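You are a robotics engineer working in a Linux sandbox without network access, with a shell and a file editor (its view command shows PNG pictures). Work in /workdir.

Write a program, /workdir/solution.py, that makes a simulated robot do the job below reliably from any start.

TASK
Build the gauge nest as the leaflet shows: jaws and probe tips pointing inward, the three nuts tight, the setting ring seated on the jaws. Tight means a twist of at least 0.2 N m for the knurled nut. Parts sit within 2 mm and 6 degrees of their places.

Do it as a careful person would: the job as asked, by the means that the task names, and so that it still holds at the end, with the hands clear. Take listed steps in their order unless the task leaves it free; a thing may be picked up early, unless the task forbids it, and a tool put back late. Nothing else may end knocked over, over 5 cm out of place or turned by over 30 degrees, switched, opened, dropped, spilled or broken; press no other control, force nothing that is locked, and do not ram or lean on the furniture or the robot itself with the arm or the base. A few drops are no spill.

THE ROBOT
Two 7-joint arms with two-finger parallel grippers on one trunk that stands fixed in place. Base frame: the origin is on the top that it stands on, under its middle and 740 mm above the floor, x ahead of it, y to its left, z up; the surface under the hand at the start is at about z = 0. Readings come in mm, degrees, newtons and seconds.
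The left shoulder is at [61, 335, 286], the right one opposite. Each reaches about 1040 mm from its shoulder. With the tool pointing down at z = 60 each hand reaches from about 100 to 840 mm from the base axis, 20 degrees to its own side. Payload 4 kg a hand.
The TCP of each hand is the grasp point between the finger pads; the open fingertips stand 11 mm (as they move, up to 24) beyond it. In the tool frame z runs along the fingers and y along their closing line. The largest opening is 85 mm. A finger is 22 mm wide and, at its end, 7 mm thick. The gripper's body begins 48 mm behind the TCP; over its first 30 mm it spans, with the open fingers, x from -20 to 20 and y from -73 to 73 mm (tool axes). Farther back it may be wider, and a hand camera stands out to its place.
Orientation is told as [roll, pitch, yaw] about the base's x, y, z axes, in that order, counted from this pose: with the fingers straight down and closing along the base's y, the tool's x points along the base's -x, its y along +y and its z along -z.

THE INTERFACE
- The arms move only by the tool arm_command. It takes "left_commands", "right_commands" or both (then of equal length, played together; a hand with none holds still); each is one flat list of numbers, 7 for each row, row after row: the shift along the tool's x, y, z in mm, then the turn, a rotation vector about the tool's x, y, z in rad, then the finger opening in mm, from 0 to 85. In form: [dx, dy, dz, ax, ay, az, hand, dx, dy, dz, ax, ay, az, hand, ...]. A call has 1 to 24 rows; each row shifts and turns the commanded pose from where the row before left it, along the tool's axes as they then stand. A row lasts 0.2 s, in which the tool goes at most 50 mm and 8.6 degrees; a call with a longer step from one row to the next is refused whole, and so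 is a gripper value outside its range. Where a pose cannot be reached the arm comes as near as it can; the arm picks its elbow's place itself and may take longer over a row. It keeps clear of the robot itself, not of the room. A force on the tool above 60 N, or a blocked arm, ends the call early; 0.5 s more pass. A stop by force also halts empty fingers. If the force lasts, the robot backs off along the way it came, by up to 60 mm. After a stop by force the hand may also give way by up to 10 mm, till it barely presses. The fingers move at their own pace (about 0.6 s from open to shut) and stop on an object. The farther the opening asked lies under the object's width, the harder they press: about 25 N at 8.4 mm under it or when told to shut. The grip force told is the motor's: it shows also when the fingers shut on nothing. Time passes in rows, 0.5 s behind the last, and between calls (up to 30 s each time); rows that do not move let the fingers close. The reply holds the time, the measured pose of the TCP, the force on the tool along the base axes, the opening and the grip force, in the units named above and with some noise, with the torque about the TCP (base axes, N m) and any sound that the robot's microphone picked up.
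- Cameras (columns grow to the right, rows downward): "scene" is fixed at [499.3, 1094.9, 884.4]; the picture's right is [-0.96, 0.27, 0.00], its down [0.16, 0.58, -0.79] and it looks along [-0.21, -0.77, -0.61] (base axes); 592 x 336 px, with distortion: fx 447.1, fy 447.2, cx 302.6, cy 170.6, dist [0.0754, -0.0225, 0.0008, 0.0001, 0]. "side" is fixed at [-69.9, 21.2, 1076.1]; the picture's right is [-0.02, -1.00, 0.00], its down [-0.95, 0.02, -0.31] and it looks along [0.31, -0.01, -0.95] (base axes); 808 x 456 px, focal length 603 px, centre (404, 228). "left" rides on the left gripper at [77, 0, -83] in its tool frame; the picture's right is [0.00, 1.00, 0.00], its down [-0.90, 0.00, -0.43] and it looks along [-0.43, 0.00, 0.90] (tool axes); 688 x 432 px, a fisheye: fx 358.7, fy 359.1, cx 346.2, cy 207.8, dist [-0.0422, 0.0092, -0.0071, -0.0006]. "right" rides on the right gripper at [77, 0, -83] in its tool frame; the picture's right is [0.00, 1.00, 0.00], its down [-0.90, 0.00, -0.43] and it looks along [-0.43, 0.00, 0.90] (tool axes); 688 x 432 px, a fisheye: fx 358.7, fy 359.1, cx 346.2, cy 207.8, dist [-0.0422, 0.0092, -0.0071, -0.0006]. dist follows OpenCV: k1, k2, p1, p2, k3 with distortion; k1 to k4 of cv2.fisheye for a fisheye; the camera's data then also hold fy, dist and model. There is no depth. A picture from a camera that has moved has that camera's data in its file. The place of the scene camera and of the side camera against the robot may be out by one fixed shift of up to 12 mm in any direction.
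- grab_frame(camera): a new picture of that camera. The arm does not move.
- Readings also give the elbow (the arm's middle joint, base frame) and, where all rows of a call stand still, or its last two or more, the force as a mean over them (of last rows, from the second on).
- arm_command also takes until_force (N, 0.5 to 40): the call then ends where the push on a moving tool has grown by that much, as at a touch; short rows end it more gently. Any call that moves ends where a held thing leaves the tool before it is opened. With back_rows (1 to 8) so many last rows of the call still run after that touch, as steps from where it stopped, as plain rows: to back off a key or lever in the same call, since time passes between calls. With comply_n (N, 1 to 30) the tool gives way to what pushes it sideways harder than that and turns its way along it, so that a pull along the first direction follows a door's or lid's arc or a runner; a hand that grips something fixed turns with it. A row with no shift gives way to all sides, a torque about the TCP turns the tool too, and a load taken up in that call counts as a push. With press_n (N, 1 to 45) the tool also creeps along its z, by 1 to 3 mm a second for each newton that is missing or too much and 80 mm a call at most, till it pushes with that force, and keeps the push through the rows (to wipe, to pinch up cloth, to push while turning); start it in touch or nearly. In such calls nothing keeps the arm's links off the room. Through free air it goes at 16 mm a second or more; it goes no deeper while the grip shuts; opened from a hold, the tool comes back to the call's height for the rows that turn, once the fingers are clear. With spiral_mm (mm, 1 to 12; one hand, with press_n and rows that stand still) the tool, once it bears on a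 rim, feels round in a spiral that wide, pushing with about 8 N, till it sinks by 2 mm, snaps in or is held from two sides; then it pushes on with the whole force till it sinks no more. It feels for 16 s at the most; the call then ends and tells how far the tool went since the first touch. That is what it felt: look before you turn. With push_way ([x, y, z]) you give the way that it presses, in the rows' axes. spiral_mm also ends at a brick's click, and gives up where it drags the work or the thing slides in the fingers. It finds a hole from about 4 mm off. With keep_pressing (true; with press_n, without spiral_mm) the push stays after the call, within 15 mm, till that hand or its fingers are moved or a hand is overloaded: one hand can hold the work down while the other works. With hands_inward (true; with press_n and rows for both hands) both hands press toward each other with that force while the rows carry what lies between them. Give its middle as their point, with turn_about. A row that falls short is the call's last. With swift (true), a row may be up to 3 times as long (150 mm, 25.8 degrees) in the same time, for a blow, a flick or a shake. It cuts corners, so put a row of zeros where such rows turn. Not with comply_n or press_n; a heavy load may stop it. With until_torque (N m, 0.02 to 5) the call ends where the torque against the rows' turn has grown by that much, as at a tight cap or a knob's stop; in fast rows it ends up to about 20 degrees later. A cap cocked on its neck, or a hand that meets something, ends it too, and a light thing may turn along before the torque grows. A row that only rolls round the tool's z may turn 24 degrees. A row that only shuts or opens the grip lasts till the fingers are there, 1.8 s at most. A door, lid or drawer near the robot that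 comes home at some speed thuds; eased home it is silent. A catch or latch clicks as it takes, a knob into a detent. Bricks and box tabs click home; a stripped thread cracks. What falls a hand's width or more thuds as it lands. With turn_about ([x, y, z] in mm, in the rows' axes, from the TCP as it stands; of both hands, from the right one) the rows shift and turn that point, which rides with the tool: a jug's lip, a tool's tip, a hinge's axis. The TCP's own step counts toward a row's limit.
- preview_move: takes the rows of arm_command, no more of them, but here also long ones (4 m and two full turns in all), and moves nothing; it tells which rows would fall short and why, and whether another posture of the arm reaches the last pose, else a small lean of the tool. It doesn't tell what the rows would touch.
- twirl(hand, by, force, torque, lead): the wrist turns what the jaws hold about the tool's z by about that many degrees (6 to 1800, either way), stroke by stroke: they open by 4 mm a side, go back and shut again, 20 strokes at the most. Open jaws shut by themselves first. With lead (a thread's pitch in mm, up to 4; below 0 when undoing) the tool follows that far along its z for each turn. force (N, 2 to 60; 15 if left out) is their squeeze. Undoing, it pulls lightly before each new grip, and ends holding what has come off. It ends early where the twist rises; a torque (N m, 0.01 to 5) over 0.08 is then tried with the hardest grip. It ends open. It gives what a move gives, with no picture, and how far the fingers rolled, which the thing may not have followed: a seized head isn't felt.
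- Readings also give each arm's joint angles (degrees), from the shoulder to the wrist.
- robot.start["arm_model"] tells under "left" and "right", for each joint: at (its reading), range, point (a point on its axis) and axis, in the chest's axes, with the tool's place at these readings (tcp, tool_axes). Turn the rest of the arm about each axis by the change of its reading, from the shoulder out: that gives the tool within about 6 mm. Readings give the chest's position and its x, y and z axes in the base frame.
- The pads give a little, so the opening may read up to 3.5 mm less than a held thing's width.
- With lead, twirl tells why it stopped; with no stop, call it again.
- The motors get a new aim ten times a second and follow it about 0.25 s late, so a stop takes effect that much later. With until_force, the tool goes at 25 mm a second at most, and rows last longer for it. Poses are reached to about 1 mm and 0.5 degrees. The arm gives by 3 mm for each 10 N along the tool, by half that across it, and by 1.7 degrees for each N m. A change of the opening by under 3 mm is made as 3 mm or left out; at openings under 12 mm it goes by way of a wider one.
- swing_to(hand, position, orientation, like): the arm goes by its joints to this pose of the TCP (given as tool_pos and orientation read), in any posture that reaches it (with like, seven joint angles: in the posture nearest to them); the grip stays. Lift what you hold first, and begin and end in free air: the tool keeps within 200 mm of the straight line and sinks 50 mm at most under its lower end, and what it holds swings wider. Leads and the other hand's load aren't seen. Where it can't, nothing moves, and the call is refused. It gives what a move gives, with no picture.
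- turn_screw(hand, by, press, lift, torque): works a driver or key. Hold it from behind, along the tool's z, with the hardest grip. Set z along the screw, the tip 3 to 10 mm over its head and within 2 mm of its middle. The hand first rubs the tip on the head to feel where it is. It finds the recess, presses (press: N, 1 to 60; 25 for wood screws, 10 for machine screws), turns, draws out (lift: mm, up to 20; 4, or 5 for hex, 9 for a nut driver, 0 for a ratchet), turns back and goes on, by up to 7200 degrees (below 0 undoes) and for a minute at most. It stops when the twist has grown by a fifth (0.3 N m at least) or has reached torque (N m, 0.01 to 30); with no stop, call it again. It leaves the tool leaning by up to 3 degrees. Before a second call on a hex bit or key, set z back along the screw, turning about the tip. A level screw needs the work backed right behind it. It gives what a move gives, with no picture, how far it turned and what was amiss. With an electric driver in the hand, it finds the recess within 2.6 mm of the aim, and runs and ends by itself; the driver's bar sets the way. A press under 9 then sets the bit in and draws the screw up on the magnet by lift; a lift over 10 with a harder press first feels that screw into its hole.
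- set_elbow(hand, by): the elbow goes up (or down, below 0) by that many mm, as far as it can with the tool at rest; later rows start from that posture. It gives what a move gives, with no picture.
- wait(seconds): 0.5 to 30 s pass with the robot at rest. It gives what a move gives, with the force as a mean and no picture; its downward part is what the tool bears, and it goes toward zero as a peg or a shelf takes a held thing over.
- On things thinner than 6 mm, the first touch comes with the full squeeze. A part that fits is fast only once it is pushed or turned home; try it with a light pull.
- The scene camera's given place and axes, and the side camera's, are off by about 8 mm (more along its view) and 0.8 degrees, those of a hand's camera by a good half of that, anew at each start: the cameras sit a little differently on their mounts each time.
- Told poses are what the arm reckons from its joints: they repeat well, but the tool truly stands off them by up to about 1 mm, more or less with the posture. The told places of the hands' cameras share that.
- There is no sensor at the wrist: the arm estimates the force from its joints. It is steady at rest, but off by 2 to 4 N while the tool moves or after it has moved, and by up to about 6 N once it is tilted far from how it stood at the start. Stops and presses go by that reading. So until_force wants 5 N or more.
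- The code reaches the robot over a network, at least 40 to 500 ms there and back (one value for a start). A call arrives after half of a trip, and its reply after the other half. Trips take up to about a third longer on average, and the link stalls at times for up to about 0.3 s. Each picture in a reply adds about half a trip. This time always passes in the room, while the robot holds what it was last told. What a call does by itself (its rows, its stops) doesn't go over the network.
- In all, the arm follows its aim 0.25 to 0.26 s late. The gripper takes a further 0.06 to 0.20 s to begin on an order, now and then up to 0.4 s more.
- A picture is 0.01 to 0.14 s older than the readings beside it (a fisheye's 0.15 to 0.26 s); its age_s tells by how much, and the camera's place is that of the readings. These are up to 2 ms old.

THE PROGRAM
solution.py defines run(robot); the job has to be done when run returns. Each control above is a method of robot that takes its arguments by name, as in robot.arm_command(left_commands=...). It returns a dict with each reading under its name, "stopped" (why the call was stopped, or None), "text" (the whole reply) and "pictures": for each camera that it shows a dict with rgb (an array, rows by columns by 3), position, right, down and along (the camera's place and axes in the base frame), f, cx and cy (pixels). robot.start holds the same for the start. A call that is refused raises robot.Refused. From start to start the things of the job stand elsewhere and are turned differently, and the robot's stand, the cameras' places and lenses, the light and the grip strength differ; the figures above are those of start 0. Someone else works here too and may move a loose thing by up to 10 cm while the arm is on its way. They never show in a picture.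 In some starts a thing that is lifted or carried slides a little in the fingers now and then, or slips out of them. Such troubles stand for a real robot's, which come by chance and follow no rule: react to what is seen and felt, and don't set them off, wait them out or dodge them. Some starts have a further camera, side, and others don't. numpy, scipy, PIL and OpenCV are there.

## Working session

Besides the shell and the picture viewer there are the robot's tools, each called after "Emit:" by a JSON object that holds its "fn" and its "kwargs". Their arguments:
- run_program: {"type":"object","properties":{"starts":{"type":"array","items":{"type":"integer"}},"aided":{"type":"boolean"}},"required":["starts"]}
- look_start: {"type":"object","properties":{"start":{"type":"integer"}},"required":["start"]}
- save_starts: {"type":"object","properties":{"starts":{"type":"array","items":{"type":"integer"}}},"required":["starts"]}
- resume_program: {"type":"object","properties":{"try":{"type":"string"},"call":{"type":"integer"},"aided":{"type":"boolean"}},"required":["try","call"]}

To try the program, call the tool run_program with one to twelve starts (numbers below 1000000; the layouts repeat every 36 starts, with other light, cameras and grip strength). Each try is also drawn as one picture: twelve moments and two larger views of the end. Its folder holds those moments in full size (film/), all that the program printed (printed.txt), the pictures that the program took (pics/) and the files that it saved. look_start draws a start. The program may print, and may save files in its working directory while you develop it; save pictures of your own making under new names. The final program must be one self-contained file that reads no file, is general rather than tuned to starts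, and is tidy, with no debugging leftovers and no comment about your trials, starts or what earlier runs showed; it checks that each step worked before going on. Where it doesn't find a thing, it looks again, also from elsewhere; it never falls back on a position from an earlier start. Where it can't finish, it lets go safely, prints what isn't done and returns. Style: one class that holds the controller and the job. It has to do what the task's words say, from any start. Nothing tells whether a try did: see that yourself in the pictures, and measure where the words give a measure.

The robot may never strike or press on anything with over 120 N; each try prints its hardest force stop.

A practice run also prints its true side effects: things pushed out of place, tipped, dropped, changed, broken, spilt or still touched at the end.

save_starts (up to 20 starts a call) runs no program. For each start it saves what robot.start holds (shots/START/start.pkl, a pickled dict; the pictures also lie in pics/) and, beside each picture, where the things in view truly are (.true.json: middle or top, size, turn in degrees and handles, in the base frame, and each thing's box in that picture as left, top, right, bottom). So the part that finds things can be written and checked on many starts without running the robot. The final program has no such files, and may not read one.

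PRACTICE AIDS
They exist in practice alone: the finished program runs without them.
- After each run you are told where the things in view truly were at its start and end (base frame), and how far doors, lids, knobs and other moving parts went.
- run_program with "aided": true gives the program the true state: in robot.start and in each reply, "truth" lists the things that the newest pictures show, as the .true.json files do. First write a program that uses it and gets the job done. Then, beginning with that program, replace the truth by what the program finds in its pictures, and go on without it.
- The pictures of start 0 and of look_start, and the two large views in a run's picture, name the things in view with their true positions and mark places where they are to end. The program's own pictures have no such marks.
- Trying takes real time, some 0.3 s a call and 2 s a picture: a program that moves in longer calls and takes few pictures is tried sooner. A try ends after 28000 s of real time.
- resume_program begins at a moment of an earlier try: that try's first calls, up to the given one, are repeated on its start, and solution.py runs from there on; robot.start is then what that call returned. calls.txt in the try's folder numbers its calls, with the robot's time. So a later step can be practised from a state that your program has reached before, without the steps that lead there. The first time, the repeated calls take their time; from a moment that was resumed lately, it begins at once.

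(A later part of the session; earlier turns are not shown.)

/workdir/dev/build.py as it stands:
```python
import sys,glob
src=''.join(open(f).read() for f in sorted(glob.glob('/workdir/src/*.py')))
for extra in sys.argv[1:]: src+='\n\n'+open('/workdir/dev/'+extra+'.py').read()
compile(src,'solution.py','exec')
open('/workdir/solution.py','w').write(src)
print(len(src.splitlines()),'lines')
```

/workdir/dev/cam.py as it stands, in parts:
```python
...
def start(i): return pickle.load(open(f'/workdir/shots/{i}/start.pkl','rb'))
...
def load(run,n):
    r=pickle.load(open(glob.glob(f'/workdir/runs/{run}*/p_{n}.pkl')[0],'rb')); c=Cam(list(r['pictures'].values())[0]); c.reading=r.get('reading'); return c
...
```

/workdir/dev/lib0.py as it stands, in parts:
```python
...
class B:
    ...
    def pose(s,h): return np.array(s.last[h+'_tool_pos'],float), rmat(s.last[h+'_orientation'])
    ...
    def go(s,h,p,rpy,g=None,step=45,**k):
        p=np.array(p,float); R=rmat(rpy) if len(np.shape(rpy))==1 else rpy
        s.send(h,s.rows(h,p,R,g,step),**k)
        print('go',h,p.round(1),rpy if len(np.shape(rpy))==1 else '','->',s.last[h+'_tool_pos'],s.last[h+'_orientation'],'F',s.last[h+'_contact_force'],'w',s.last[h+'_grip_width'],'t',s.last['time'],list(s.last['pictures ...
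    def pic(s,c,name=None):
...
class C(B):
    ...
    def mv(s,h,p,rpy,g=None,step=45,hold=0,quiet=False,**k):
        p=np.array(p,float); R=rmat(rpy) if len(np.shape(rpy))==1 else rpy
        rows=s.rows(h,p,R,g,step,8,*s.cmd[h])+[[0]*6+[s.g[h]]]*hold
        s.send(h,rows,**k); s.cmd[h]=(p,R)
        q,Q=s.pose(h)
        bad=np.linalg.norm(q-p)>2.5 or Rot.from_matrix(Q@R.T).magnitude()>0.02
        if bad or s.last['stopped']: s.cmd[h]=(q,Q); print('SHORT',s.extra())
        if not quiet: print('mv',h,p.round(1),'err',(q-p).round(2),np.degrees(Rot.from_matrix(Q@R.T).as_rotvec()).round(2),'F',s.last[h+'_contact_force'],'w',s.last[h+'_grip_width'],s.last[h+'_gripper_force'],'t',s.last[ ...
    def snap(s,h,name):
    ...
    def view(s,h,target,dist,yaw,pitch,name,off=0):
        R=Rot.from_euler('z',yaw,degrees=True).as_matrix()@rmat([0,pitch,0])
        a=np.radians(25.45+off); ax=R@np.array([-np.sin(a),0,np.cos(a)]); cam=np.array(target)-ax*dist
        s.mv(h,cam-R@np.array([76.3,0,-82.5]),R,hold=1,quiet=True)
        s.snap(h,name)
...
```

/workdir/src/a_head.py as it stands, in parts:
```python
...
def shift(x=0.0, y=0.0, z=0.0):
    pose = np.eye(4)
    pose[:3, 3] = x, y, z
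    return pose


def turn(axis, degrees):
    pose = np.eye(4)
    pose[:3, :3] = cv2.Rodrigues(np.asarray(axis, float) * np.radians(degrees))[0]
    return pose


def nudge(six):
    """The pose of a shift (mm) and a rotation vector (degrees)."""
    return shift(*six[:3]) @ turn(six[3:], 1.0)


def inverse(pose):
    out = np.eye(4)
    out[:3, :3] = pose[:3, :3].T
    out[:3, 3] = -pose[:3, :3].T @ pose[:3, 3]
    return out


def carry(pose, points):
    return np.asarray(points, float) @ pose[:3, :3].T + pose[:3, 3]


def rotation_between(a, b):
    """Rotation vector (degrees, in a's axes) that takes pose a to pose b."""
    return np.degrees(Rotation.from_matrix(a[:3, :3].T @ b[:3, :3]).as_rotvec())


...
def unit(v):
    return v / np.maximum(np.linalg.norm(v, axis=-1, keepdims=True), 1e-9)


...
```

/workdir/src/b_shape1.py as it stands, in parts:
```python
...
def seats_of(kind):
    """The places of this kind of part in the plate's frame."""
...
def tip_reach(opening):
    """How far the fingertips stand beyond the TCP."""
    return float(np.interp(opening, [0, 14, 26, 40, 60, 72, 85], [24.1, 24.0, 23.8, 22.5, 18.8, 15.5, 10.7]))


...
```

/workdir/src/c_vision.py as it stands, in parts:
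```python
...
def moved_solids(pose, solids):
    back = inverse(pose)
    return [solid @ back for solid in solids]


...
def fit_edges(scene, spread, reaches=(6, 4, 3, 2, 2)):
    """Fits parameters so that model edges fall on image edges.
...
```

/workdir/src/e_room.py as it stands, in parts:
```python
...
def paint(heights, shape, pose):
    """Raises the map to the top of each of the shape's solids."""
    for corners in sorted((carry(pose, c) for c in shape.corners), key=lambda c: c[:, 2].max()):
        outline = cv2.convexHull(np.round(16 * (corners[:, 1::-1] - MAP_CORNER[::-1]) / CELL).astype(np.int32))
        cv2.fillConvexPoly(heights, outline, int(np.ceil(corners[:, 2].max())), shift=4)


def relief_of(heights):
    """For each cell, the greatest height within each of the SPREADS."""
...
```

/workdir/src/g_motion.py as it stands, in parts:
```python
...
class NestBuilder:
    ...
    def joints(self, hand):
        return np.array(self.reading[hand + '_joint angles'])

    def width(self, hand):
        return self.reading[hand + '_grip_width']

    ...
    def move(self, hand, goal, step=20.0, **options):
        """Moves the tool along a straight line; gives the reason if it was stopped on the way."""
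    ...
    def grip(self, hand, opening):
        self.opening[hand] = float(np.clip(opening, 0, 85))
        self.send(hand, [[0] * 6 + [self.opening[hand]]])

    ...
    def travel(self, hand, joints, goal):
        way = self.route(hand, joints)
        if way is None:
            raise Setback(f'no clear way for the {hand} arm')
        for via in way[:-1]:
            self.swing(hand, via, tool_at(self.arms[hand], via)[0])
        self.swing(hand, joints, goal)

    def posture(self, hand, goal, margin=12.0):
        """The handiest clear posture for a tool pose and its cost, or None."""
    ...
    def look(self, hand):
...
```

```bash
cd /workdir; cat > dev/base.py <<'E'
import json, pickle, time
np.set_printoptions(suppress=True, precision=2, linewidth=200)
NAMES={'stepped jaw':'jaw','knurled nut':'nut','probe cradle':'cradle','gauge probe':'probe','setting ring':'ring'}
def layout_of(robot):
    D=json.load(open('/workdir/dev/layouts.json'))
    key=np.array(robot.start['right_tool_pos']+robot.start['left_tool_pos'])
    k=min(D,key=lambda k:np.abs(np.array(D[k]['key'])-key).sum())
    print('layout',k,np.abs(np.array(D[k]['key'])-key).sum())
    return D[k]
def true_pose(t):
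    k=NAMES[t['name']]
    P=shift(*t['centre'][:2],7.0 if k=='probe' else 0)@turn(Z,t['yaw']+(180 if k in('jaw','probe') else 0))
    return P@shift(1.2) if k=='probe' else P
def dev_heights(L):
    px,py=L['plate']; H=np.zeros(MAP_SIZE,np.int16); x,y=MAP_POINTS[...,0],MAP_POINTS[...,1]
    for cx,cy,half in ((px+265,py-100,290),(px+249,py+488,215)):
        T=[t for t in L['things'] if t['name']=='leaflet' and abs(t['centre'][1]-cy)<150]
        if T: cx,cy,half=*T[0]['centre'][:2],215
        m=(np.abs(y-cy)<half)&(x>cx-110); H[m]=np.maximum(H[m],np.clip(2*(x[m]-cx+110),0,275))
    H[np.hypot(x-px-55,y-py-316)<45]=70
    H[(np.abs(x-px+45)<62)&(np.abs(y-py+394)<27)]=23
    H[(y<py-660)|(x>px+400)]=2000
    return H
def keep(name,view,**more):
    v=dict(vars(view)); v['image']=np.clip(255*(view.image/255)**(1/1.4),0,255).round().astype(np.uint8) if 'rgb' not in v else None; v.update(more)
    pickle.dump(v,open(f'v_{name}.pkl','wb'))
_make_view=make_view
def make_view(p):
    v=_make_view(p); v.rgb=np.array(p['rgb']); return v
E
cat > dev/h1.py <<'E'
class Test(NestBuilder):
    def show(self,hand,label):
        r=self.reading; T=self.tool(hand)
        print(label,'t',r['time'],'pos',T[:3,3],'err',T[:3,3]-self.aim[hand][:3,3],rotation_between(self.aim[hand],T),'F',r[hand+'_contact_force'],'M',r[hand+'_wrist_torque'],'w',self.width(hand),r[hand+'_gripper_force'],r['stopped'])
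    def go(self,hand,goal):
        p=self.posture(hand,goal)
        t=self.reading['time']; q0=self.joints(hand); self.travel(hand,p[0],goal)
        print('go dq',np.abs(p[0]-q0).max().round(),'dt',round(self.reading['time']-t,1),'jerr',self.joints(hand)-p[0],'err',self.tool(hand)[:3,3]-goal[:3,3],rotation_between(goal,self.tool(hand)))
    def sighting(self,hand,point,reach,yaw,pitch=0):
        tool=turn(Z,yaw)@turn(Y,pitch)@DOWN
        cam=tool@self.mount[hand]
        return shift(*(point-carry(cam,reach*unit(np.array([0,-0.15,1])))))@tool
    def locate(self,views,kind,pose,reaches=(8,5,3,2,2)):
        placed=lambda x: shift(x[0],x[1])@pose@turn(Z,x[2])
        x,s=fit_edges(lambda x:[(v,SHAPES[kind],placed(x)) for v in views],(5,5,10),reaches)
        print('locate',kind,x,round(s,2)); return placed(x)
    def pick(self,hand,kind,pose,width,tip,dx=0,flip=None,force=12):
        def grasp_at(pose,flip): return pose@shift(dx,0,tip+tip_reach(width))@turn(Z,flip)@DOWN
        self.grip(hand,min(width+20,85))
        if flip is None: flip=min((0,180),key=lambda f:(self.posture(hand,shift(z=70)@grasp_at(pose,f)) or (0,1e9))[1])
        self.go(hand,shift(z=70)@grasp_at(pose,flip))
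        v=self.look(hand); pose=self.locate([v],kind,pose)
        self.move(hand,grasp_at(pose,flip)); self.show(hand,'down')
        v=self.look(hand); keep(kind+'_pre',v); pose=self.locate([v],kind,pose,(4,3,2,2))
        self.grip(hand,width-force); self.show(hand,'grip')
        self.held=Record(radius=30,kind=kind,pose=inverse(self.tool(hand))@pose)
        self.move(hand,shift(z=80)@self.aim[hand]); self.show(hand,'lift')
    def measure(self,hand,name):
        v=self.look(hand); keep(name,v); h=self.held
        inh=lambda x: nudge([x[0],x[1],x[2],0,x[3],x[4]])@h.pose
        x,s=fit_edges(lambda x:[(v,SHAPES[h.kind],v.tool@inh(x))],(2,0.5,0.7,2,1),(6,4,3,2,2))
        h.pose=inh(x); print('held',x,round(s,2),h.pose[:3,3])
        v.screens=v.screens+moved_solids(v.tool@h.pose,SHAPES[h.kind].solids)
        for p in self.parts: v.screens+=moved_solids(p.pose,SHAPES[p.kind].solids)
        pl=lambda x: self.plate@nudge(x)
        x,s=fit_edges(lambda x:[(v,PLATE,pl(x))],(1,1,0.4,0.15,0.15,0.4),(4,3,2,2))
        print('plate',x,round(s,2)); return pl(x)
    def steer(self,hand,goal,**o):
        T=self.tool(hand); return self.move(hand,self.aim[hand]@inverse(T)@goal,**o)
    def put(self,hand,seat,above,name,flip=0):
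        h=self.held; goal=self.plate@seat@turn(Z,flip)@inverse(h.pose)
        self.go(hand,shift(z=above+50)@goal); self.move(hand,shift(z=above+6)@goal)
        plate=self.measure(hand,name); goal=plate@seat@turn(Z,flip)@inverse(h.pose)
        for dz in (4,2):
            self.steer(hand,shift(z=above+dz)@goal); T=self.tool(hand); print(' steer',T[:3,3]-goal[:3,3],rotation_between(goal,T))
        self.move(hand,shift(z=-above-2-3)@self.aim[hand],step=4,until_force=8); self.show(hand,'in'); print(' rel goal',self.tool(hand)[:3,3]-goal[:3,3]); print(self.reading['text'][:60])
        return goal
    def release(self,hand,seat,w):
        self.grip(hand,w); self.parts.append(Record(kind=self.held.kind,pose=self.plate@seat)); k=self.held.kind; self.held=None
        self.move(hand,shift(z=60)@self.aim[hand]); v=self.look(hand); keep(k+'_after',v); self.locate([v],k,self.plate@seat,(4,3,2,2))
def run(robot):
    b=Test(robot); L=layout_of(robot); H=dev_heights(L); b.plate=shift(*L['plate']); paint(H,PLATE,b.plate)
    things=[Record(kind=NAMES[t['name']],pose=true_pose(t)) for t in L['things'] if t['name'] in NAMES]
    for p in things: paint(H,SHAPES[p.kind],p.pose)
    b.relief=relief_of(H); h='right'
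    b.go('left',shift(130,620,340)@turn(Z,75)@DOWN); print(b.reading['text'])
    V=[]
    for yaw,reach in ((0,330),(90,260),(180,300),(-90,260)):
        b.go(h,b.sighting(h,b.plate[:3,3],reach,yaw)); V.append(b.look(h))
    def scene(x):
        return [(Record(**{**vars(v),'pose':v.pose@nudge(x[:6])}),PLATE,shift(x[6],x[7])@b.plate@turn(Z,x[8])) for v in V]
    x,s=fit_edges(scene,(6,6,12,1,1,1,10,10,3),(12,10,7,5,3,2,2)); print('calib',x,s)
    b.mount[h]=b.mount[h]@nudge(x[:6]); b.plate=shift(x[6],x[7])@b.plate@turn(Z,x[8])
    near=lambda k,x,y:min((p for p in things if p.kind==k),key=lambda p:np.hypot(p.pose[0,3]-x,p.pose[1,3]-y)).pose
    b.pick(h,'jaw',near('jaw',192,165),22,2.5,-2,force=16)
    seat=seats_of('jaw')[2]; b.put(h,seat,23,'jaw_in'); b.release(h,seat,36)
    b.pick(h,'cradle',near('cradle',431,-290),24,2)
    seat=seats_of('cradle')[2]; b.put(h,seat,9,'cradle_in'); b.release(h,seat,38)
    b.pick(h,'probe',near('probe',301,-191),14,-5)
    seat=seats_of('probe')[2]; b.put(h,seat,16,'probe_in'); b.release(h,seat,28)
    P=near('nut',275,3); P=shift(*P[:3,3])@turn(Z,65)
    b.pick(h,'nut',P,26,5)
    seat=seats_of('nut')[2]; b.put(h,seat,9,'nut_in')
    for by in (360,360):
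        b.reading=robot.twirl(hand=h,by=by,lead=1.0,torque=0.35); b.aim[h]=b.tool(h); print(b.reading['text'][-400:]); b.show(h,'twirl'); print(b.joints(h),[k for k in b.reading if not k.startswith(('left','right_'))])
E
python3 dev/build.py base h1
```

```text
848 lines
```

Emit:
{"fn": "run_program", "kwargs": {"starts": [0]}}

```text
start 0: the program crashed; ended at 51 s after 23 calls; force stops 0; side effects: none; picture: runs/006_start0/film.png
truly, at the start (base frame, mm): stepped jaw middle [428.0, 194.0, 12.0], turned 126.0 degrees; probe cradle middle [431.0, -290.0, 18.0], turned 56.0 degrees; gauge probe middle [246.0, -345.0, 7.0], turned -158.0 degrees; stepped jaw middle [192.0, 165.0, 12.0], turned 24.0 degrees; probe cradle middle [500.0, -349.0, 18.0], turned 125.0 degrees; gauge probe middle [406.0, -203.0, 7.0], turned -166.0 degrees; stepped jaw middle [280.0, 307.0, 12.0], turned -60.0 degrees; probe cradle middle [124.0, 32.0, 18.0], turned 70.0 degrees; gauge probe middle [301.0, -191.0, 7.0], turned 147.0 degrees; setting ring middle [449.0, -109.0, 13.0], turned 128.0 degrees; knurled nut middle [275.0, 3.0, 7.0], turned -21.0 degrees; knurled nut middle [163.0, -347.0, 7.0], turned -158.0 degrees; knurled nut middle [147.0, -235.0, 7.0], turned -50.0 degrees; leaflet middle [587.0, 600.0, 133.0], turned -90.0 degrees; leaflet middle [626.0, 7.0, 133.0], turned -92.0 degrees; rubber boot middle [393.0, 428.0, 35.0], turned 180.0 degrees
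truly, at the end (base frame, mm): stepped jaw middle [428.0, 194.0, 12.0], turned 126.0 degrees; probe cradle middle [431.0, -290.0, 18.0], turned 56.0 degrees; gauge probe middle [246.0, -345.0, 7.0], turned -158.0 degrees; stepped jaw middle [302.0, 85.0, 24.0], turned -88.0 degrees; probe cradle middle [500.0, -349.0, 18.0], turned 125.0 degrees; gauge probe middle [406.0, -203.0, 7.0], turned -166.0 degrees; stepped jaw middle [280.0, 307.0, 12.0], turned -60.0 degrees; probe cradle middle [124.0, 32.0, 18.0], turned 70.0 degrees; gauge probe middle [301.0, -191.0, 7.0], turned 147.0 degrees; setting ring middle [449.0, -109.0, 13.0], turned 128.0 degrees; knurled nut middle [275.0, 3.0, 7.0], turned -21.0 degrees; knurled nut middle [163.0, -347.0, 7.0], turned -158.0 degrees; knurled nut middle [147.0, -235.0, 7.0], turned -50.0 degrees; leaflet middle [626.0, 7.0, 133.0], turned -92.0 degrees; steel ball middle [297.0, 417.0, 16.0], turned 180.0 degrees; steel ball middle [263.0, 417.0, 16.0], turned 180.0 degrees
right_gripper_force: 0.0
right_joint angles: [22.6, 27.6, -19.6, 80.7, 9.4, 73.3, 137.0]
right_elbow: [240.9, -261.0, 660.0]
chest position: [-0.2, 0.2, 285.7]
chest axes: [[1.0, 0.0, 0.0], [0.0, 1.0, 0.0], [0.0, 0.0, 1.0]]
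go dq 37.0 dt 2.2 jerr [-1.92  0.27 -3.11 -0.2   1.7   0.22 -1.53] err [-0.16  0.02 -0.31] [0.1 0.1 0.1]
go dq 267.0 dt 14.2 jerr [ 0.98 -0.01  1.7   0.02 -1.19 -0.01  1.08] err [-0.31  0.13  0.08] [-0.  -0.1 -0.2]
go dq 90.0 dt 5.4 jerr [-0.86  0.23 -1.31 -0.28  0.61  0.14 -0.79] err [ 0.66  0.29 -0.5 ] [ 0.  -0.2  0.2]
go dq 90.0 dt 5.3 jerr [-1.1   0.02 -2.1   0.06  1.7  -0.09 -1.44] err [0.01 0.17 0.28] [-0.2 -0.1 -0.1]
calib [ 1.26  0.88 11.5  -0.09 -0.62 -0.33  0.12 -0.1   0.21] 0.9644070863723755
go dq 82.0 dt 4.9 jerr [ 0.65  0.09  0.91 -0.28 -0.69  0.28  0.51] err [ 0.47 -0.01 -0.17] [-0.1 -0.1 -0. ]
locate jaw [ 0.26 -0.73  0.17] 0.78
down t 42.8 pos [194.2 165.4  26.2] err [ 0.12  0.32 -0.17] [-0.1  -0.1   0.17] F [-1.1, -1.0, 0.1] M [-0.19, -0.09, -0.01] w 42.3 0.0 None
locate jaw [-0.54 -0.36  0.29] 0.7
grip t 44.8 pos [194.1 164.9  26.5] err [ 0.02 -0.18  0.13] [-0.1  -0.    0.17] F [-1.1, -1.4, 0.1] M [-0.18, -0.1, -0.03] w 22.1 24.8 None
lift t 46.2 pos [193.9 164.7 106.5] err [-0.18 -0.38  0.13] [-0.1  -0.1   0.17] F [0.5, 1.4, -2.3] M [-0.24, 0.12, 0.12] w 22.1 24.4 None
Traceback (most recent call last):
  File "solution.py", line 839, in run
    seat=seats_of('jaw')[2]; b.put(h,seat,23,'jaw_in'); b.release(h,seat,36)
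                             ~~~~~^^^^^^^^^^^^^^^^^^^^
  File "solution.py", line 815, in put
    self.go(hand,shift(z=above+50)@goal); self.move(hand,shift(z=above+6)@goal)
    ~~~~~~~^^^^^^^^^^^^^^^^^^^^^^^^^^^^^
  File "solution.py", line 780, in go
    t=self.reading['time']; q0=self.joints(hand); self.travel(hand,p[0],goal)
                                                  ~~~~~~~~~~~^^^^^^^^^^^^^^^^
  File "solution.py", line 719, in travel
    self.swing(hand, joints, goal)
    ~~~~~~~~~~^^^^^^^^^^^^^^^^^^^^
  File "solution.py", line 660, in swing
    raise Setback(f'the {hand} arm was stopped on its way: {self.reading["stopped"]}')
<run_path>.Setback: the right arm was stopped on its way: stopped (right hand): the held thing left the tool; the commanded pose is now the measured one
```

```bash
cd /workdir; head -8 runs/006*/printed.txt; cat runs/006*/calls.txt | cut -c1-220 | tail -8
```

```text
layout 0 0.0
go dq 66.0 dt 3.8 jerr [-2.7   1.79 -0.47 -0.14 -1.65  1.06  2.6 ] err [ 0.2  0.3 -0.4] [0.1 0.2 0.2]
time: 3.8
left_tool_pos: [130.2, 620.3, 339.6]
left_orientation: [-0.1, 0.2, 74.8]
left_contact_force: [2.3, -0.3, 0.7]
left_wrist_torque: [0.17, 0.37, 0.0]
left_grip_width: 85.1
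16 41.4 s arm_command
17 41.4 s grab_frame
18 42.8 s arm_command
19 43.6 s arm_command
20 43.6 s grab_frame
21 44.8 s arm_command
22 46.2 s arm_command
23 51.1 s swing_to
```

View /workdir/runs/006_start0/film.png

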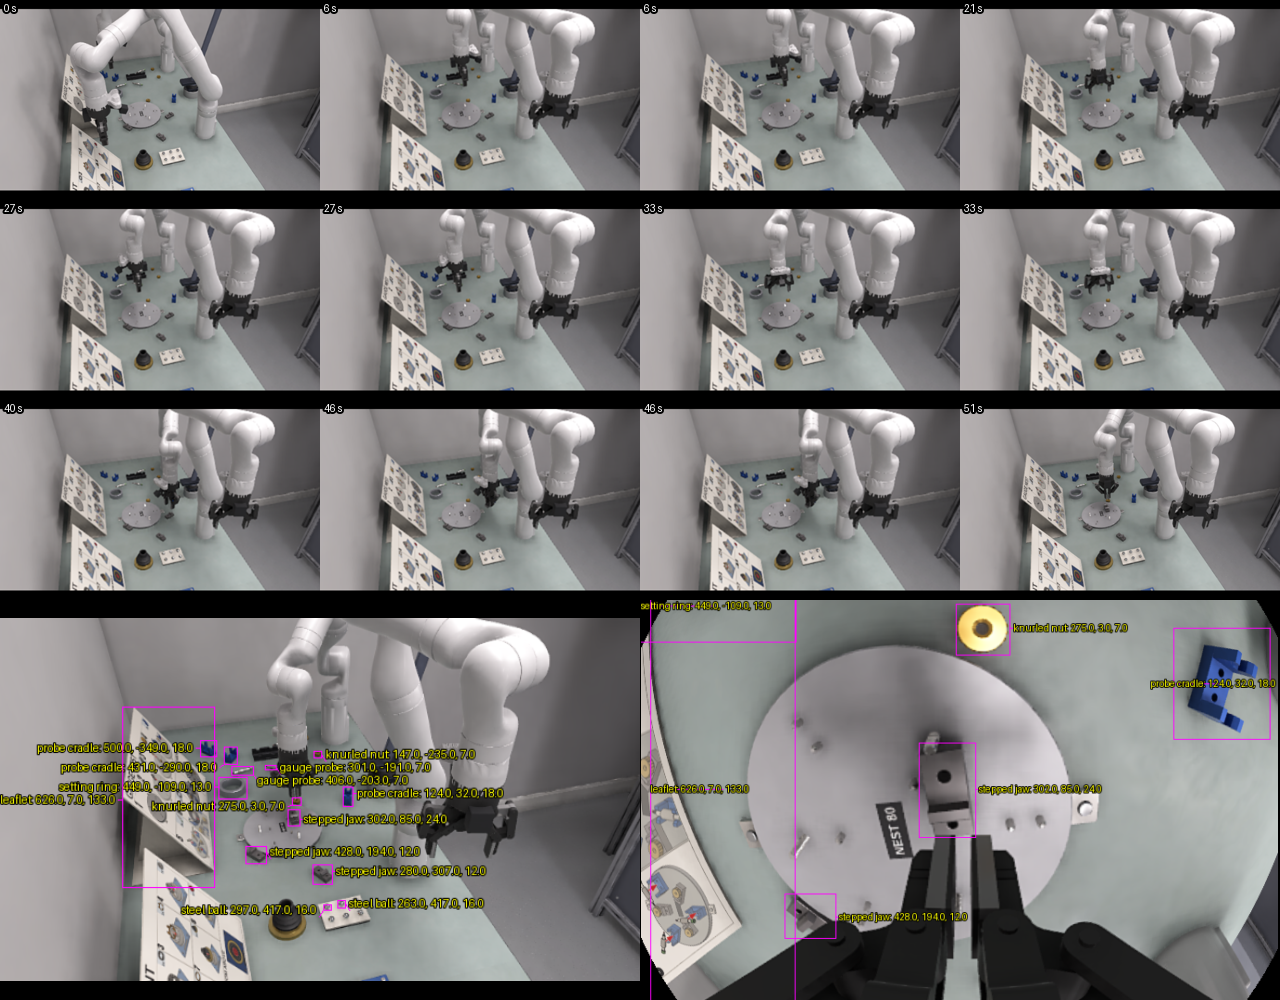

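```bash
cd /workdir; python3 - <<'E'
s=open('dev/h1.py').read()
a=s.index("    b.pick(h,'jaw'")
s=s[:a]+'''    def job(kind,P,width,tip,dx,above,k):
        for attempt in range(4):
            try:
                if kind=='nut': P=shift(*P[:3,3])@turn(Z,65)
                b.pick(h,kind,P,width,tip,dx); seat=seats_of(kind)[k]; b.put(h,seat,above,kind+'_in'); return seat
            except Setback as e:
                print('SETBACK',e); b.held=None; b.grip(h,50); b.move(h,shift(z=60)@b.aim[h])
                T=[t for t in robot.grab_frame(camera=h)['truth'] if NAMES.get(t['name'])==kind]; print(T)
                t=min(T,key=lambda t:np.linalg.norm(t['centre'][:2]-b.aim[h][:2,3])); P=shift(z=t['foot_top_z'][0])@true_pose(t)
    b.release(h,job('jaw',near('jaw',192,165),22,2.5,-2,23,2),36)
    b.release(h,job('cradle',near('cradle',431,-290),24,2,0,9,2),38)
    b.release(h,job('probe',near('probe',301,-191),14,-5,0,16,2),28)
    job('nut',near('nut',275,3),26,5,0,9,2)
    for by in (360,360):
        b.reading=robot.twirl(hand=h,by=by,lead=1.0,torque=0.35); b.aim[h]=b.tool(h); print(b.reading['text'][-400:]); b.show(h,'twirl'); print(b.joints(h),[k for k in b.reading if not k.startswith(('left','right_'))])
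'''
s=s.replace("; print(b.reading['text'])\n    V=[]","\n    V=[]").replace("(0,330),(90,260),(180,300),(-90,260)","(0,330),(-90,260),(180,300)")
open('dev/h1.py','w').write(s)
E
python3 dev/build.py base h1
```

```text
852 lines
```

Emit:
{"fn": "run_program", "kwargs": {"starts": [0], "aided": true}}

```text
start 0: the program ran to its end; ended at 160 s after 88 calls; force stops 0; side effects: none; picture: runs/007_start0/film.png
truly, at the start (base frame, mm): stepped jaw middle [428.0, 194.0, 12.0], turned 126.0 degrees; probe cradle middle [431.0, -290.0, 18.0], turned 56.0 degrees; gauge probe middle [246.0, -345.0, 7.0], turned -158.0 degrees; stepped jaw middle [192.0, 165.0, 12.0], turned 24.0 degrees; probe cradle middle [500.0, -349.0, 18.0], turned 125.0 degrees; gauge probe middle [406.0, -203.0, 7.0], turned -166.0 degrees; stepped jaw middle [280.0, 307.0, 12.0], turned -60.0 degrees; probe cradle middle [124.0, 32.0, 18.0], turned 70.0 degrees; gauge probe middle [301.0, -191.0, 7.0], turned 147.0 degrees; setting ring middle [449.0, -109.0, 13.0], turned 128.0 degrees; knurled nut middle [275.0, 3.0, 7.0], turned -21.0 degrees; knurled nut middle [163.0, -347.0, 7.0], turned -158.0 degrees; knurled nut middle [147.0, -235.0, 7.0], turned -50.0 degrees; leaflet middle [587.0, 600.0, 133.0], turned -90.0 degrees; leaflet middle [626.0, 7.0, 133.0], turned -92.0 degrees; rubber boot middle [393.0, 428.0, 35.0], turned 180.0 degrees
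truly, at the end (base frame, mm): stepped jaw middle [428.0, 194.0, 12.0], turned 126.0 degrees; probe cradle middle [377.0, 44.0, 30.0], turned 120.0 degrees; gauge probe middle [246.0, -345.0, 7.0], turned -158.0 degrees; stepped jaw middle [312.0, 66.0, 24.0], turned -120.0 degrees; probe cradle middle [500.0, -349.0, 18.0], turned 125.0 degrees; gauge probe middle [406.0, -203.0, 7.0], turned -166.0 degrees; stepped jaw middle [280.0, 307.0, 12.0], turned -60.0 degrees; probe cradle middle [124.0, 32.0, 18.0], turned 70.0 degrees; gauge probe middle [377.0, 43.0, 39.0], turned -60.0 degrees; setting ring middle [449.0, -109.0, 13.0], turned 128.0 degrees; knurled nut middle [306.0, 56.0, 37.0], turned -16.0 degrees; knurled nut middle [163.0, -347.0, 7.0], turned -158.0 degrees; knurled nut middle [147.0, -235.0, 7.0], turned -50.0 degrees; leaflet middle [626.0, 7.0, 133.0], turned -92.0 degrees; probe rest middle [293.0, -282.0, 11.0], turned -90.0 degrees; steel ball middle [297.0, 417.0, 16.0], turned 180.0 degrees
t [ 0.26 -1.   -0.  ] 0.61
down t 96.9 pos [274.9   1.5  28.9] err [-0.36 -0.5   0.1 ] [0.2 0.1 0.1] F [1.1, -0.4, 1.5] M [-0.13, 0.34, 0.15] w 46.5 0.1 None
locate nut [ 0.51 -0.51 -0.01] 0.65
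grip t 98.9 pos [275.5   2.3  28.8] err [0.24 0.3  0.  ] [0.2 0.1 0.1] F [1.6, -0.8, 1.4] M [-0.05, 0.42, 0.1] w 25.5 24.8 None
lift t 100.3 pos [275.4   1.2 109. ] err [ 0.14 -0.8   0.2 ] [0.2 0.1 0.1] F [1.1, 0.3, -0.2] M [-0.08, 0.14, 0.15] w 25.5 24.9 None
go dq 13.0 dt 1.3 jerr [ 0.15  0.09  0.1  -0.02 -0.12  0.    0.01] err [-0.07  0.72 -0.1 ] [ 0.1  -0.   -0.08]
held [-0.27 -0.    0.08  0.77  0.  ] 0.75 [-0.54  0.69 28.89]
plate [ 0.4  -0.15  0.26  0.01  0.11  0.01] 0.9
 steer [ 0.88  0.76 13.22] [-0.2   0.12  0.03]
 steer [-0.72 -0.74 10.62] [ 0.29 -0.08 -0.07]
in t 106.5 pos [306.3  56.2  61. ] err [0. 0. 0.] [0. 0. 0.] F [1.1, -1.2, 2.0] M [0.07, 0.17, 0.17] w 25.5 24.5 stopped in row 4 (right hand): the force on the tool changed by as much as was asked; the commanded pose now lies on the row's line, as far along as the tool got
 rel goal [-0.32 -0.84  5.82]
time: 106.5
left_tool_pos: [129.9, 619.7, 339.9]
left_orient
9.8]
right_contact_force: [1.4, -0.8, 0.3]
right_mean force: [1.53, -0.84, 0.42]
right_wrist_torque: [0.03, 0.2, 0.03]
right_grip_width: 38.4
right_gripper_force: 0.0
right_joint angles: [82.7, 44.1, 40.5, 102.9, -38.0, 48.7, -143.6]
right_elbow: [103.9, -36.9, 584.8]
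chest position: [-0.2, 0.2, 285.7]
chest axes: [[1.0, 0.0, 0.0], [0.0, 1.0, 0.0], [0.0, 0.0, 1.0]]
fingers rolled: 360.0
strokes: 3
twirl t 128.8 pos [306.   56.5  60. ] err [0. 0. 0.] [0. 0. 0.] F [1.4, -0.8, 0.3] M [0.03, 0.2, 0.03] w 38.4 0.0 None
[  82.7   44.1   40.5  102.9  -38.    48.7 -143.6] ['stopped', 'text', 'time', 'chest position', 'chest axes', 'fingers rolled', 'strokes', 'truth', 'pictures']
.7]
right_contact_force: [1.5, -0.5, 2.0]
right_mean force: [1.57, -0.6, 1.89]
right_wrist_torque: [-0.13, 0.22, 0.05]
right_grip_width: 38.0
right_gripper_force: 0.2
right_joint angles: [80.6, 43.4, 37.1, 102.3, -34.9, 47.8, -146.4]
right_elbow: [113.9, -43.1, 589.0]
chest position: [-0.2, 0.2, 285.7]
chest axes: [[1.0, 0.0, 0.0], [0.0, 1.0, 0.0], [0.0, 0.0, 1.0]]
fingers rolled: 360.0
strokes: 3
twirl t 160.3 pos [307.1  56.9  59.7] err [0. 0. 0.] [0. 0. 0.] F [1.5, -0.5, 2.0] M [-0.13, 0.22, 0.05] w 38.0 0.2 None
[  80.6   43.4   37.1  102.3  -34.9   47.8 -146.4] ['stopped', 'text', 'time', 'chest position', 'chest axes', 'fingers rolled', 'strokes', 'truth', 'pictures']
```

```bash
cd /workdir; grep -v -E '^(left_|right_|chest|time:|left)' runs/007*/printed.txt | cut -c1-200; cat runs/007*/calls.txt | tail -3
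```

```text
layout 0 0.0
go dq 66.0 dt 3.8 jerr [-2.2   2.09  0.23  0.06 -1.75  0.96  2.7 ] err [-0.4 -0.5 -0.2] [-0.   0.  -0.1]
go dq 37.0 dt 2.3 jerr [-1.62  0.27 -2.61 -0.3   1.4   0.32 -1.33] err [-0.46  0.42 -0.01] [0.2 0.1 0.1]
go dq 87.0 dt 5.3 jerr [-0.6   0.12 -1.2  -0.14  0.9   0.21 -0.54] err [-0.09 -0.23  0.28] [-0.  -0.2 -0.3]
go dq 89.0 dt 5.3 jerr [ 0.14  0.03  0.09 -0.08 -0.09  0.04  0.21] err [ 0.06 -0.01  0.  ] [-0.  -0.1 -0.2]
calib [ 2.1   0.93 11.58 -0.11 -0.82 -0.18 -0.04 -0.01  0.01] 0.9588679671287537
go dq 18.0 dt 1.6 jerr [ 0.25  0.09 -0.09 -0.08  0.41  0.08 -0.69] err [-0.33 -0.11 -0.27] [-0.2  0.1  0.1]
locate jaw [ 0.38 -0.96 -0.05] 0.79
down t 24.2 pos [194.6 164.5  25.5] err [ 0.39 -0.35 -0.87] [-0.2  -0.    0.05] F [0.4, -1.1, -0.6] M [-0.06, 0.04, 0.08] w 42.3 0.1 None
locate jaw [-0.35 -0.53  0.43] 0.76
grip t 26.2 pos [194.6 164.7  26.4] err [ 0.39 -0.15  0.03] [-0.1   0.1   0.05] F [0.5, -0.9, 0.2] M [-0.13, 0.08, 0.1] w 22.1 24.7 None
lift t 27.6 pos [194.5 164.  106.3] err [ 0.29 -0.85 -0.07] [-0.1   0.1   0.05] F [0.0, -0.6, 0.4] M [0.04, 0.07, 0.04] w 22.1 24.6 None
go dq 110.0 dt 6.2 jerr [ 0.98  0.45  1.74 -0.13 -1.55  0.55  1.21] err [-0.08  0.26 -0.7 ] [-0.1   0.1   0.13]
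held [ 0.32  0.76 -0.57 -0.19  0.41] 0.86 [-2.64  0.74 25.82]
plate [-0.27  0.4   0.63 -0.06  0.06 -0.08] 0.82
 steer [-0.41 -0.12 26.56] [ 0.33 -0.28 -0.14]
 steer [-0.11 -0.12 25.26] [-0.07 -0.17 -0.14]
in t 39.4 pos [311.2  64.   38.3] err [-0.3  -0.08  2.61] [ 0.16 -0.05 -0.25] F [0.9, -0.9, 3.7] M [-0.11, 0.25, 0.21] w 22.1 25.3 None
 rel goal [ 0.09 -0.12 -0.24]
locate jaw [-0.4   0.02  0.05] 0.73
go dq 68.0 dt 3.8 jerr [-0.12  0.25 -0.2  -0.32  0.21  0.47 -0.12] err [ 0.2  -0.5  -0.13] [-0.2  0.2 -0.2]
locate cradle [-0.24  0.43  0.33] 0.92
down t 50.3 pos [ 430.5 -289.6   26. ] err [-0.26 -0.03  0.17] [-0.1   0.2   0.13] F [1.6, -0.6, 1.6] M [-0.05, 0.13, 0.2] w 44.9 0.1 None
locate cradle [-0.15  0.79  0.  ] 0.88
grip t 52.1 pos [ 430.7 -289.5   25.9] err [-0.06  0.07  0.07] [-0.1   0.1   0.23] F [1.8, -0.8, 1.6] M [0.01, 0.11, 0.18] w 23.9 24.7 None
lift t 53.4 pos [ 430.7 -289.5  106.4] err [-0.06  0.07  0.57] [-0.1   0.1   0.23] F [2.3, -0.4, -0.2] M [0.03, 0.41, 0.05] w 23.9 24.6 None
go dq 44.0 dt 2.7 jerr [-1.05  0.15 -1.49  0.06  1.03 -0.23 -1.01] err [-0.56 -0.31 -1.1 ] [ 0.   -0.2   0.08]
held [ 0.4   0.3  -0.4  -0.16 -0.07] 0.86 [-0.26  0.74 25.5 ]
plate [ 0.12 -0.24  0.06  0.05 -0.05  0.6 ] 0.57
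 steer [-0.42  0.34 13.06] [-0.07 -0.25  0.11]
 steer [ 0.38 -0.86 10.56] [-0.07  0.45  0.11]
in t 60.9 pos [378.9  43.9  46.3] err [0. 0. 0.] [0. 0. 0.] F [0.5, -0.9, 0.4] M [-0.12, 0.25, 0.17] w 23.9 24.4 stopped in row 3 (right hand): the force on the tool changed by as much as was asked; t
 rel goal [ 0.18 -0.56  8.76]
locate cradle [-0.47 -0.31  0.3 ] 0.96
go dq 48.0 dt 3.2 jerr [-0.02 -0.16 -0.01  0.24 -0.18 -0.39 -0.14] err [-0.31 -0.35  0.1 ] [0.3 0.  0.3]
locate probe [-0.55 -0.37  0.05] 0.71
down t 70.2 pos [ 300.9 -192.2   25.8] err [-0.55 -0.18 -0.2 ] [-0.   -0.1  -0.15] F [-0.6, -1.2, -0.1] M [-0.02, 0.0, 0.12] w 34.5 0.0 None
locate probe [-0.04 -0.16 -0.24] 0.61
grip t 72.2 pos [ 301.  -192.1   26.5] err [-0.45 -0.08  0.5 ] [ 0.1  -0.   -0.15] F [0.2, -1.1, -0.2] M [-0.06, 0.05, 0.06] w 14.0 24.4 None
lift t 73.6 pos [ 300.9 -192.1  106. ] err [-0.55 -0.08  0.  ] [ 0.1  -0.   -0.15] F [1.5, -1.0, -0.8] M [-0.08, 0.3, -0.09] w 14.0 24.8 None
go dq 133.0 dt 7.4 jerr [-1.45  0.12 -2.29  0.14  1.83 -0.06 -1.91] err [-0.11 -0.69 -0.6 ] [ 0.  -0.1  0.2]
held [ 0.33  0.72  0.16 -1.09 -0.95] 0.61 [ 0.35  0.6  19.66]
plate [ 0.1   0.22  0.42 -0.04  0.07  0.03] 0.94
 steer [ 1.06 -0.22 19.83] [-0.18  0.22 -0.22]
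 steer [-0.44  0.48 17.73] [ 0.22 -0.18 -0.22]
in t 86.3 pos [377.   43.6  58.6] err [0.22 0.08 2.25] [ 0.03 -0.27 -0.23] F [0.1, -1.1, 5.1] M [-0.34, -0.07, 0.0] w 14.0 24.6 None
 rel goal [-0.24  0.18 -0.67]
locate probe [-0.54 -0.2  -0.55] 0.61
go dq 60.0 dt 3.9 jerr [-0.35 -0.06 -0.39  0.17 -0.   -0.22 -0.19] err [0.2 0.1 0.4] [0.2 0.2 0.2]
locate nut [ 0.26 -1.   -0.  ] 0.61
down t 96.9 pos [274.9   1.5  28.9] err [-0.36 -0.5   0.1 ] [0.2 0.1 0.1] F [1.1, -0.4, 1.5] M [-0.13, 0.34, 0.15] w 46.5 0.1 None
locate nut [ 0.51 -0.51 -0.01] 0.65
grip t 98.9 pos [275.5   2.3  28.8] err [0.24 0.3  0.  ] [0.2 0.1 0.1] F [1.6, -0.8, 1.4] M [-0.05, 0.42, 0.1] w 25.5 24.8 None
lift t 100.3 pos [275.4   1.2 109. ] err [ 0.14 -0.8   0.2 ] [0.2 0.1 0.1] F [1.1, 0.3, -0.2] M [-0.08, 0.14, 0.15] w 25.5 24.9 None
go dq 13.0 dt 1.3 jerr [ 0.15  0.09  0.1  -0.02 -0.12  0.    0.01] err [-0.07  0.72 -0.1 ] [ 0.1  -0.   -0.08]
held [-0.27 -0.    0.08  0.77  0.  ] 0.75 [-0.54  0.69 28.89]
plate [ 0.4  -0.15  0.26  0.01  0.11  0.01] 0.9
 steer [ 0.88  0.76 13.22] [-0.2   0.12  0.03]
 steer [-0.72 -0.74 10.62] [ 0.29 -0.08 -0.07]
in t 106.5 pos [306.3  56.2  61. ] err [0. 0. 0.] [0. 0. 0.] F [1.1, -1.2, 2.0] M [0.07, 0.17, 0.17] w 25.5 24.5 stopped in row 4 (right hand): the force on the tool changed by as much as was asked; t
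 rel goal [-0.32 -0.84  5.82]
9.8]
fingers rolled: 360.0
strokes: 3
twirl t 128.8 pos [306.   56.5  60. ] err [0. 0. 0.] [0. 0. 0.] F [1.4, -0.8, 0.3] M [0.03, 0.2, 0.03] w 38.4 0.0 None
[  82.7   44.1   40.5  102.9  -38.    48.7 -143.6] ['stopped', 'text', 'time', 'chest position', 'chest axes', 'fingers rolled', 'strokes', 'truth', 'pictures']
.7]
fingers rolled: 360.0
strokes: 3
twirl t 160.3 pos [307.1  56.9  59.7] err [0. 0. 0.] [0. 0. 0.] F [1.5, -0.5, 2.0] M [-0.13, 0.22, 0.05] w 38.0 0.2 None
[  80.6   43.4   37.1  102.3  -34.9   47.8 -146.4] ['stopped', 'text', 'time', 'chest position', 'chest axes', 'fingers rolled', 'strokes', 'truth', 'pictures']
86 106.5 s arm_command
87 128.8 s twirl
88 160.3 s twirl
```

```bash
cd /workdir; cat > solution.py <<'E'
import numpy as np
def show(r):
    print({k:v for k,v in r.items() if not k.startswith(('left','chest','text','truth','pictures','right_elbow'))})
def run(robot):
    h='right'
    print(list(robot.start.keys()))
    for k in range(12):
        r=robot.arm_command(right_commands=[0]*6+[38]); print(r['time'],r['right_tool_pos'],r['right_orientation'],end=' | ')
        if k%3==0:
            print(robot.grab_frame(camera=h)['pictures'][h]['position'],robot.grab_frame(camera=h)['pictures'][h]['position'],robot.wait(seconds=0.5)['right_tool_pos'],robot.wait(seconds=2)['right_tool_pos'],end='')
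        print()
    show(robot.twirl(hand=h,by=1800,lead=0.05,torque=0.35))
    print([t for t in robot.grab_frame(camera=h)['truth'] if 'nut' in t['name']])
    show(robot.twirl(hand=h,by=60,lead=0.05,torque=0.45))
    print([t for t in robot.grab_frame(camera=h)['truth'] if 'nut' in t['name']])
    show(robot.twirl(hand=h,by=60,torque=0.8))
    print([t for t in robot.grab_frame(camera=h)['truth'] if 'nut' in t['name']])
E
```

```text
(no output)
```

Emit:
{"fn": "resume_program", "kwargs": {"try": "007_start0", "call": 88, "aided": true}}

```text
start 0: the program ran to its end; ended at 282 s after 34 calls; force stops 0; side effects: none; picture: runs/008_start0/film.png
truly, at the start (base frame, mm): stepped jaw middle [428.0, 194.0, 12.0], turned 126.0 degrees; probe cradle middle [431.0, -290.0, 18.0], turned 56.0 degrees; gauge probe middle [246.0, -345.0, 7.0], turned -158.0 degrees; stepped jaw middle [192.0, 165.0, 12.0], turned 24.0 degrees; probe cradle middle [500.0, -349.0, 18.0], turned 125.0 degrees; gauge probe middle [406.0, -203.0, 7.0], turned -166.0 degrees; stepped jaw middle [280.0, 307.0, 12.0], turned -60.0 degrees; probe cradle middle [124.0, 32.0, 18.0], turned 70.0 degrees; gauge probe middle [301.0, -191.0, 7.0], turned 147.0 degrees; setting ring middle [449.0, -109.0, 13.0], turned 128.0 degrees; knurled nut middle [275.0, 3.0, 7.0], turned -21.0 degrees; knurled nut middle [163.0, -347.0, 7.0], turned -158.0 degrees; knurled nut middle [147.0, -235.0, 7.0], turned -50.0 degrees; leaflet middle [587.0, 600.0, 133.0], turned -90.0 degrees; leaflet middle [626.0, 7.0, 133.0], turned -92.0 degrees; rubber boot middle [393.0, 428.0, 35.0], turned 180.0 degrees
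truly, at the end (base frame, mm): stepped jaw middle [428.0, 194.0, 12.0], turned 126.0 degrees; probe cradle middle [377.0, 44.0, 30.0], turned 120.0 degrees; gauge probe middle [246.0, -345.0, 7.0], turned -158.0 degrees; stepped jaw middle [312.0, 66.0, 24.0], turned -120.0 degrees; probe cradle middle [500.0, -349.0, 18.0], turned 125.0 degrees; gauge probe middle [406.0, -203.0, 7.0], turned -166.0 degrees; stepped jaw middle [280.0, 307.0, 12.0], turned -60.0 degrees; probe cradle middle [124.0, 32.0, 18.0], turned 70.0 degrees; gauge probe middle [377.0, 43.0, 39.0], turned -60.0 degrees; setting ring middle [449.0, -109.0, 13.0], turned 128.0 degrees; knurled nut middle [306.0, 56.0, 34.0], turned 16.0 degrees; knurled nut middle [163.0, -347.0, 7.0], turned -158.0 degrees; knurled nut middle [147.0, -235.0, 7.0], turned -50.0 degrees; leaflet middle [626.0, 7.0, 133.0], turned -92.0 degrees; probe rest middle [293.0, -282.0, 11.0], turned -90.0 degrees; steel ball middle [297.0, 417.0, 16.0], turned 180.0 degrees
, 59.8] [0.8, 1.3, 59.7] | 
184.4 [306.9, 57.0, 59.8] [0.8, 1.3, 59.7] | 
{'stopped': None, 'time': 256.2, 'right_tool_pos': [306.8, 56.2, 59.7], 'right_orientation': [0.6, 1.6, 29.6], 'right_contact_force': [0.8, 0.1, 0.0], 'right_mean force': [0.67, 0.07, 0.0], 'right_wrist_torque': [-0.25, 0.17, 0.07], 'right_grip_width': 38.0, 'right_gripper_force': 0.0, 'right_joint angles': [83.7, 45.1, 43.1, 102.8, -40.7, 50.3, -171.1], 'fingers rolled': 930.0, 'strokes': 6}
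[{'name': 'knurled nut', 'centre': [306.0, 56.0, 34.0], 'size': [26.0, 26.0, 14.0], 'yaw': 135.0, 'tilt': 0, 'foot_top_z': [27.0, 41.0]}, {'name': 'knurled nut', 'centre': [163.0, -347.0, 7.0], 'size': [26.0, 26.0, 14.0], 'yaw': -158.0, 'tilt': 0, 'foot_top_z': [0.0, 14.0]}, {'name': 'knurled nut', 'centre': [147.0, -235.0, 7.0], 'size': [26.0, 26.0, 14.0], 'yaw': -50.0, 'tilt': 0, 'foot_top_z': [0.0, 14.0]}]
{'stopped': None, 'time': 269.1, 'right_tool_pos': [306.7, 56.1, 60.1], 'right_orientation': [0.9, 1.6, 30.8], 'right_contact_force': [2.1, -0.5, 0.6], 'right_mean force': [2.11, -0.58, 0.68], 'right_wrist_torque': [-0.04, 0.25, 0.07], 'right_grip_width': 38.0, 'right_gripper_force': 0.0, 'right_joint angles': [83.3, 44.8, 42.6, 102.9, -40.5, 50.1, -170.0], 'fingers rolled': 60.0, 'strokes': 1}
[{'name': 'knurled nut', 'centre': [306.0, 56.0, 34.0], 'size': [26.0, 26.0, 14.0], 'yaw': 75.0, 'tilt': 0, 'foot_top_z': [27.0, 41.0]}, {'name': 'knurled nut', 'centre': [163.0, -347.0, 7.0], 'size': [26.0, 26.0, 14.0], 'yaw': -158.0, 'tilt': 0, 'foot_top_z': [0.0, 14.0]}, {'name': 'knurled nut', 'centre': [147.0, -235.0, 7.0], 'size': [26.0, 26.0, 14.0], 'yaw': -50.0, 'tilt': 0, 'foot_top_z': [0.0, 14.0]}]
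{'stopped': None, 'time': 282.2, 'right_tool_pos': [306.5, 56.0, 60.1], 'right_orientation': [1.0, 1.4, 31.9], 'right_contact_force': [1.3, -0.3, 0.6], 'right_mean force': [1.28, -0.38, 0.67], 'right_wrist_torque': [0.06, 0.3, 0.0], 'right_grip_width': 38.0, 'right_gripper_force': 0.1, 'right_joint angles': [83.2, 44.6, 42.2, 103.1, -40.3, 49.7, -169.1], 'fingers rolled': 60.0, 'strokes': 1}
[{'name': 'knurled nut', 'centre': [306.0, 56.0, 34.0], 'size': [26.0, 26.0, 14.0], 'yaw': 16.0, 'tilt': 0, 'foot_top_z': [27.0, 41.0]}, {'name': 'knurled nut', 'centre': [163.0, -347.0, 7.0], 'size': [26.0, 26.0, 14.0], 'yaw': -158.0, 'tilt': 0, 'foot_top_z': [0.0, 14.0]}, {'name': 'knurled nut', 'centre': [147.0, -235.0, 7.0], 'size': [26.0, 26.0, 14.0], 'yaw': -50.0, 'tilt': 0, 'foot_top_z': [0.0, 14.0]}]
```

```bash
cd /workdir; head -14 runs/008*/printed.txt | cut -c1-330
```

```text
['stopped', 'text', 'time', 'left_tool_pos', 'left_orientation', 'left_contact_force', 'left_mean force', 'left_wrist_torque', 'left_grip_width', 'left_gripper_force', 'left_joint angles', 'left_elbow', 'right_tool_pos', 'right_orientation', 'right_contact_force', 'right_mean force', 'right_wrist_torque', 'right_grip_width', 'ri
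161.1 [306.9, 57.0, 59.8] [0.8, 1.3, 59.7] | [270.6  -8.9 143.6] [270.6  -8.9 143.6] [306.9, 57.0, 59.8] [306.9, 57.0, 59.8]
165.6 [306.9, 57.0, 59.8] [0.8, 1.3, 59.7] | 
166.3 [306.9, 57.0, 59.8] [0.8, 1.3, 59.7] | 
167.1 [306.9, 57.0, 59.8] [0.8, 1.3, 59.7] | [270.6  -8.9 143.6] [270.6  -8.9 143.6] [306.9, 57.0, 59.8] [306.9, 57.0, 59.8]
171.6 [306.9, 57.0, 59.8] [0.8, 1.3, 59.7] | 
172.3 [306.9, 57.0, 59.8] [0.8, 1.3, 59.7] | 
173.1 [306.9, 57.0, 59.8] [0.8, 1.3, 59.7] | [270.6  -8.9 143.6] [270.6  -8.9 143.6] [306.9, 57.0, 59.8] [306.9, 57.0, 59.8]
177.6 [306.9, 57.0, 59.8] [0.8, 1.3, 59.7] | 
178.3 [306.9, 57.0, 59.8] [0.8, 1.3, 59.7] | 
179.1 [306.9, 57.0, 59.8] [0.8, 1.3, 59.7] | [270.6  -8.9 143.6] [270.6  -8.9 143.6] [306.9, 57.0, 59.8] [306.9, 57.0, 59.8]
183.6 [306.9, 57.0, 59.8] [0.8, 1.3, 59.7] | 
184.4 [306.9, 57.0, 59.8] [0.8, 1.3, 59.7] | 
{'stopped': None, 'time': 256.2, 'right_tool_pos': [306.8, 56.2, 59.7], 'right_orientation': [0.6, 1.6, 29.6], 'right_contact_force': [0.8, 0.1, 0.0], 'right_mean force': [0.67, 0.07, 0.0], 'right_wrist_torque': [-0.25, 0.17, 0.07], 'right_grip_width': 38.0, 'right_gripper_force': 0.0, 'right_joint angles': [83.7, 45.1, 43.1, 10
```

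```bash
cd /workdir; cat > solution.py <<'E'
import numpy as np
def show(r):
    print({k[6:] if k.startswith('right') else k:v for k,v in r.items() if not k.startswith(('left','chest','text','truth','pictures','right_elbow'))})
def run(robot):
    h='right'
    nut=lambda:print([(t['centre'],t['yaw']) for t in robot.grab_frame(camera=h)['truth'] if 'nut' in t['name'] and t['centre'][2]>20])
    show(robot.twirl(hand=h,by=720,lead=0.05,torque=0.35)); nut()
    show(robot.twirl(hand=h,by=60,lead=0.05,torque=0.35)); nut()
    show(robot.twirl(hand=h,by=60,lead=0.05,torque=0.6)); nut()
    show(robot.arm_command(right_commands=[0]*6+[10]))
    for k in range(4):
        show(robot.arm_command(right_commands=[0]*5+[0.04,10]+([0]*6+[10])*2))
    nut()
E
```

```text
(no output)
```

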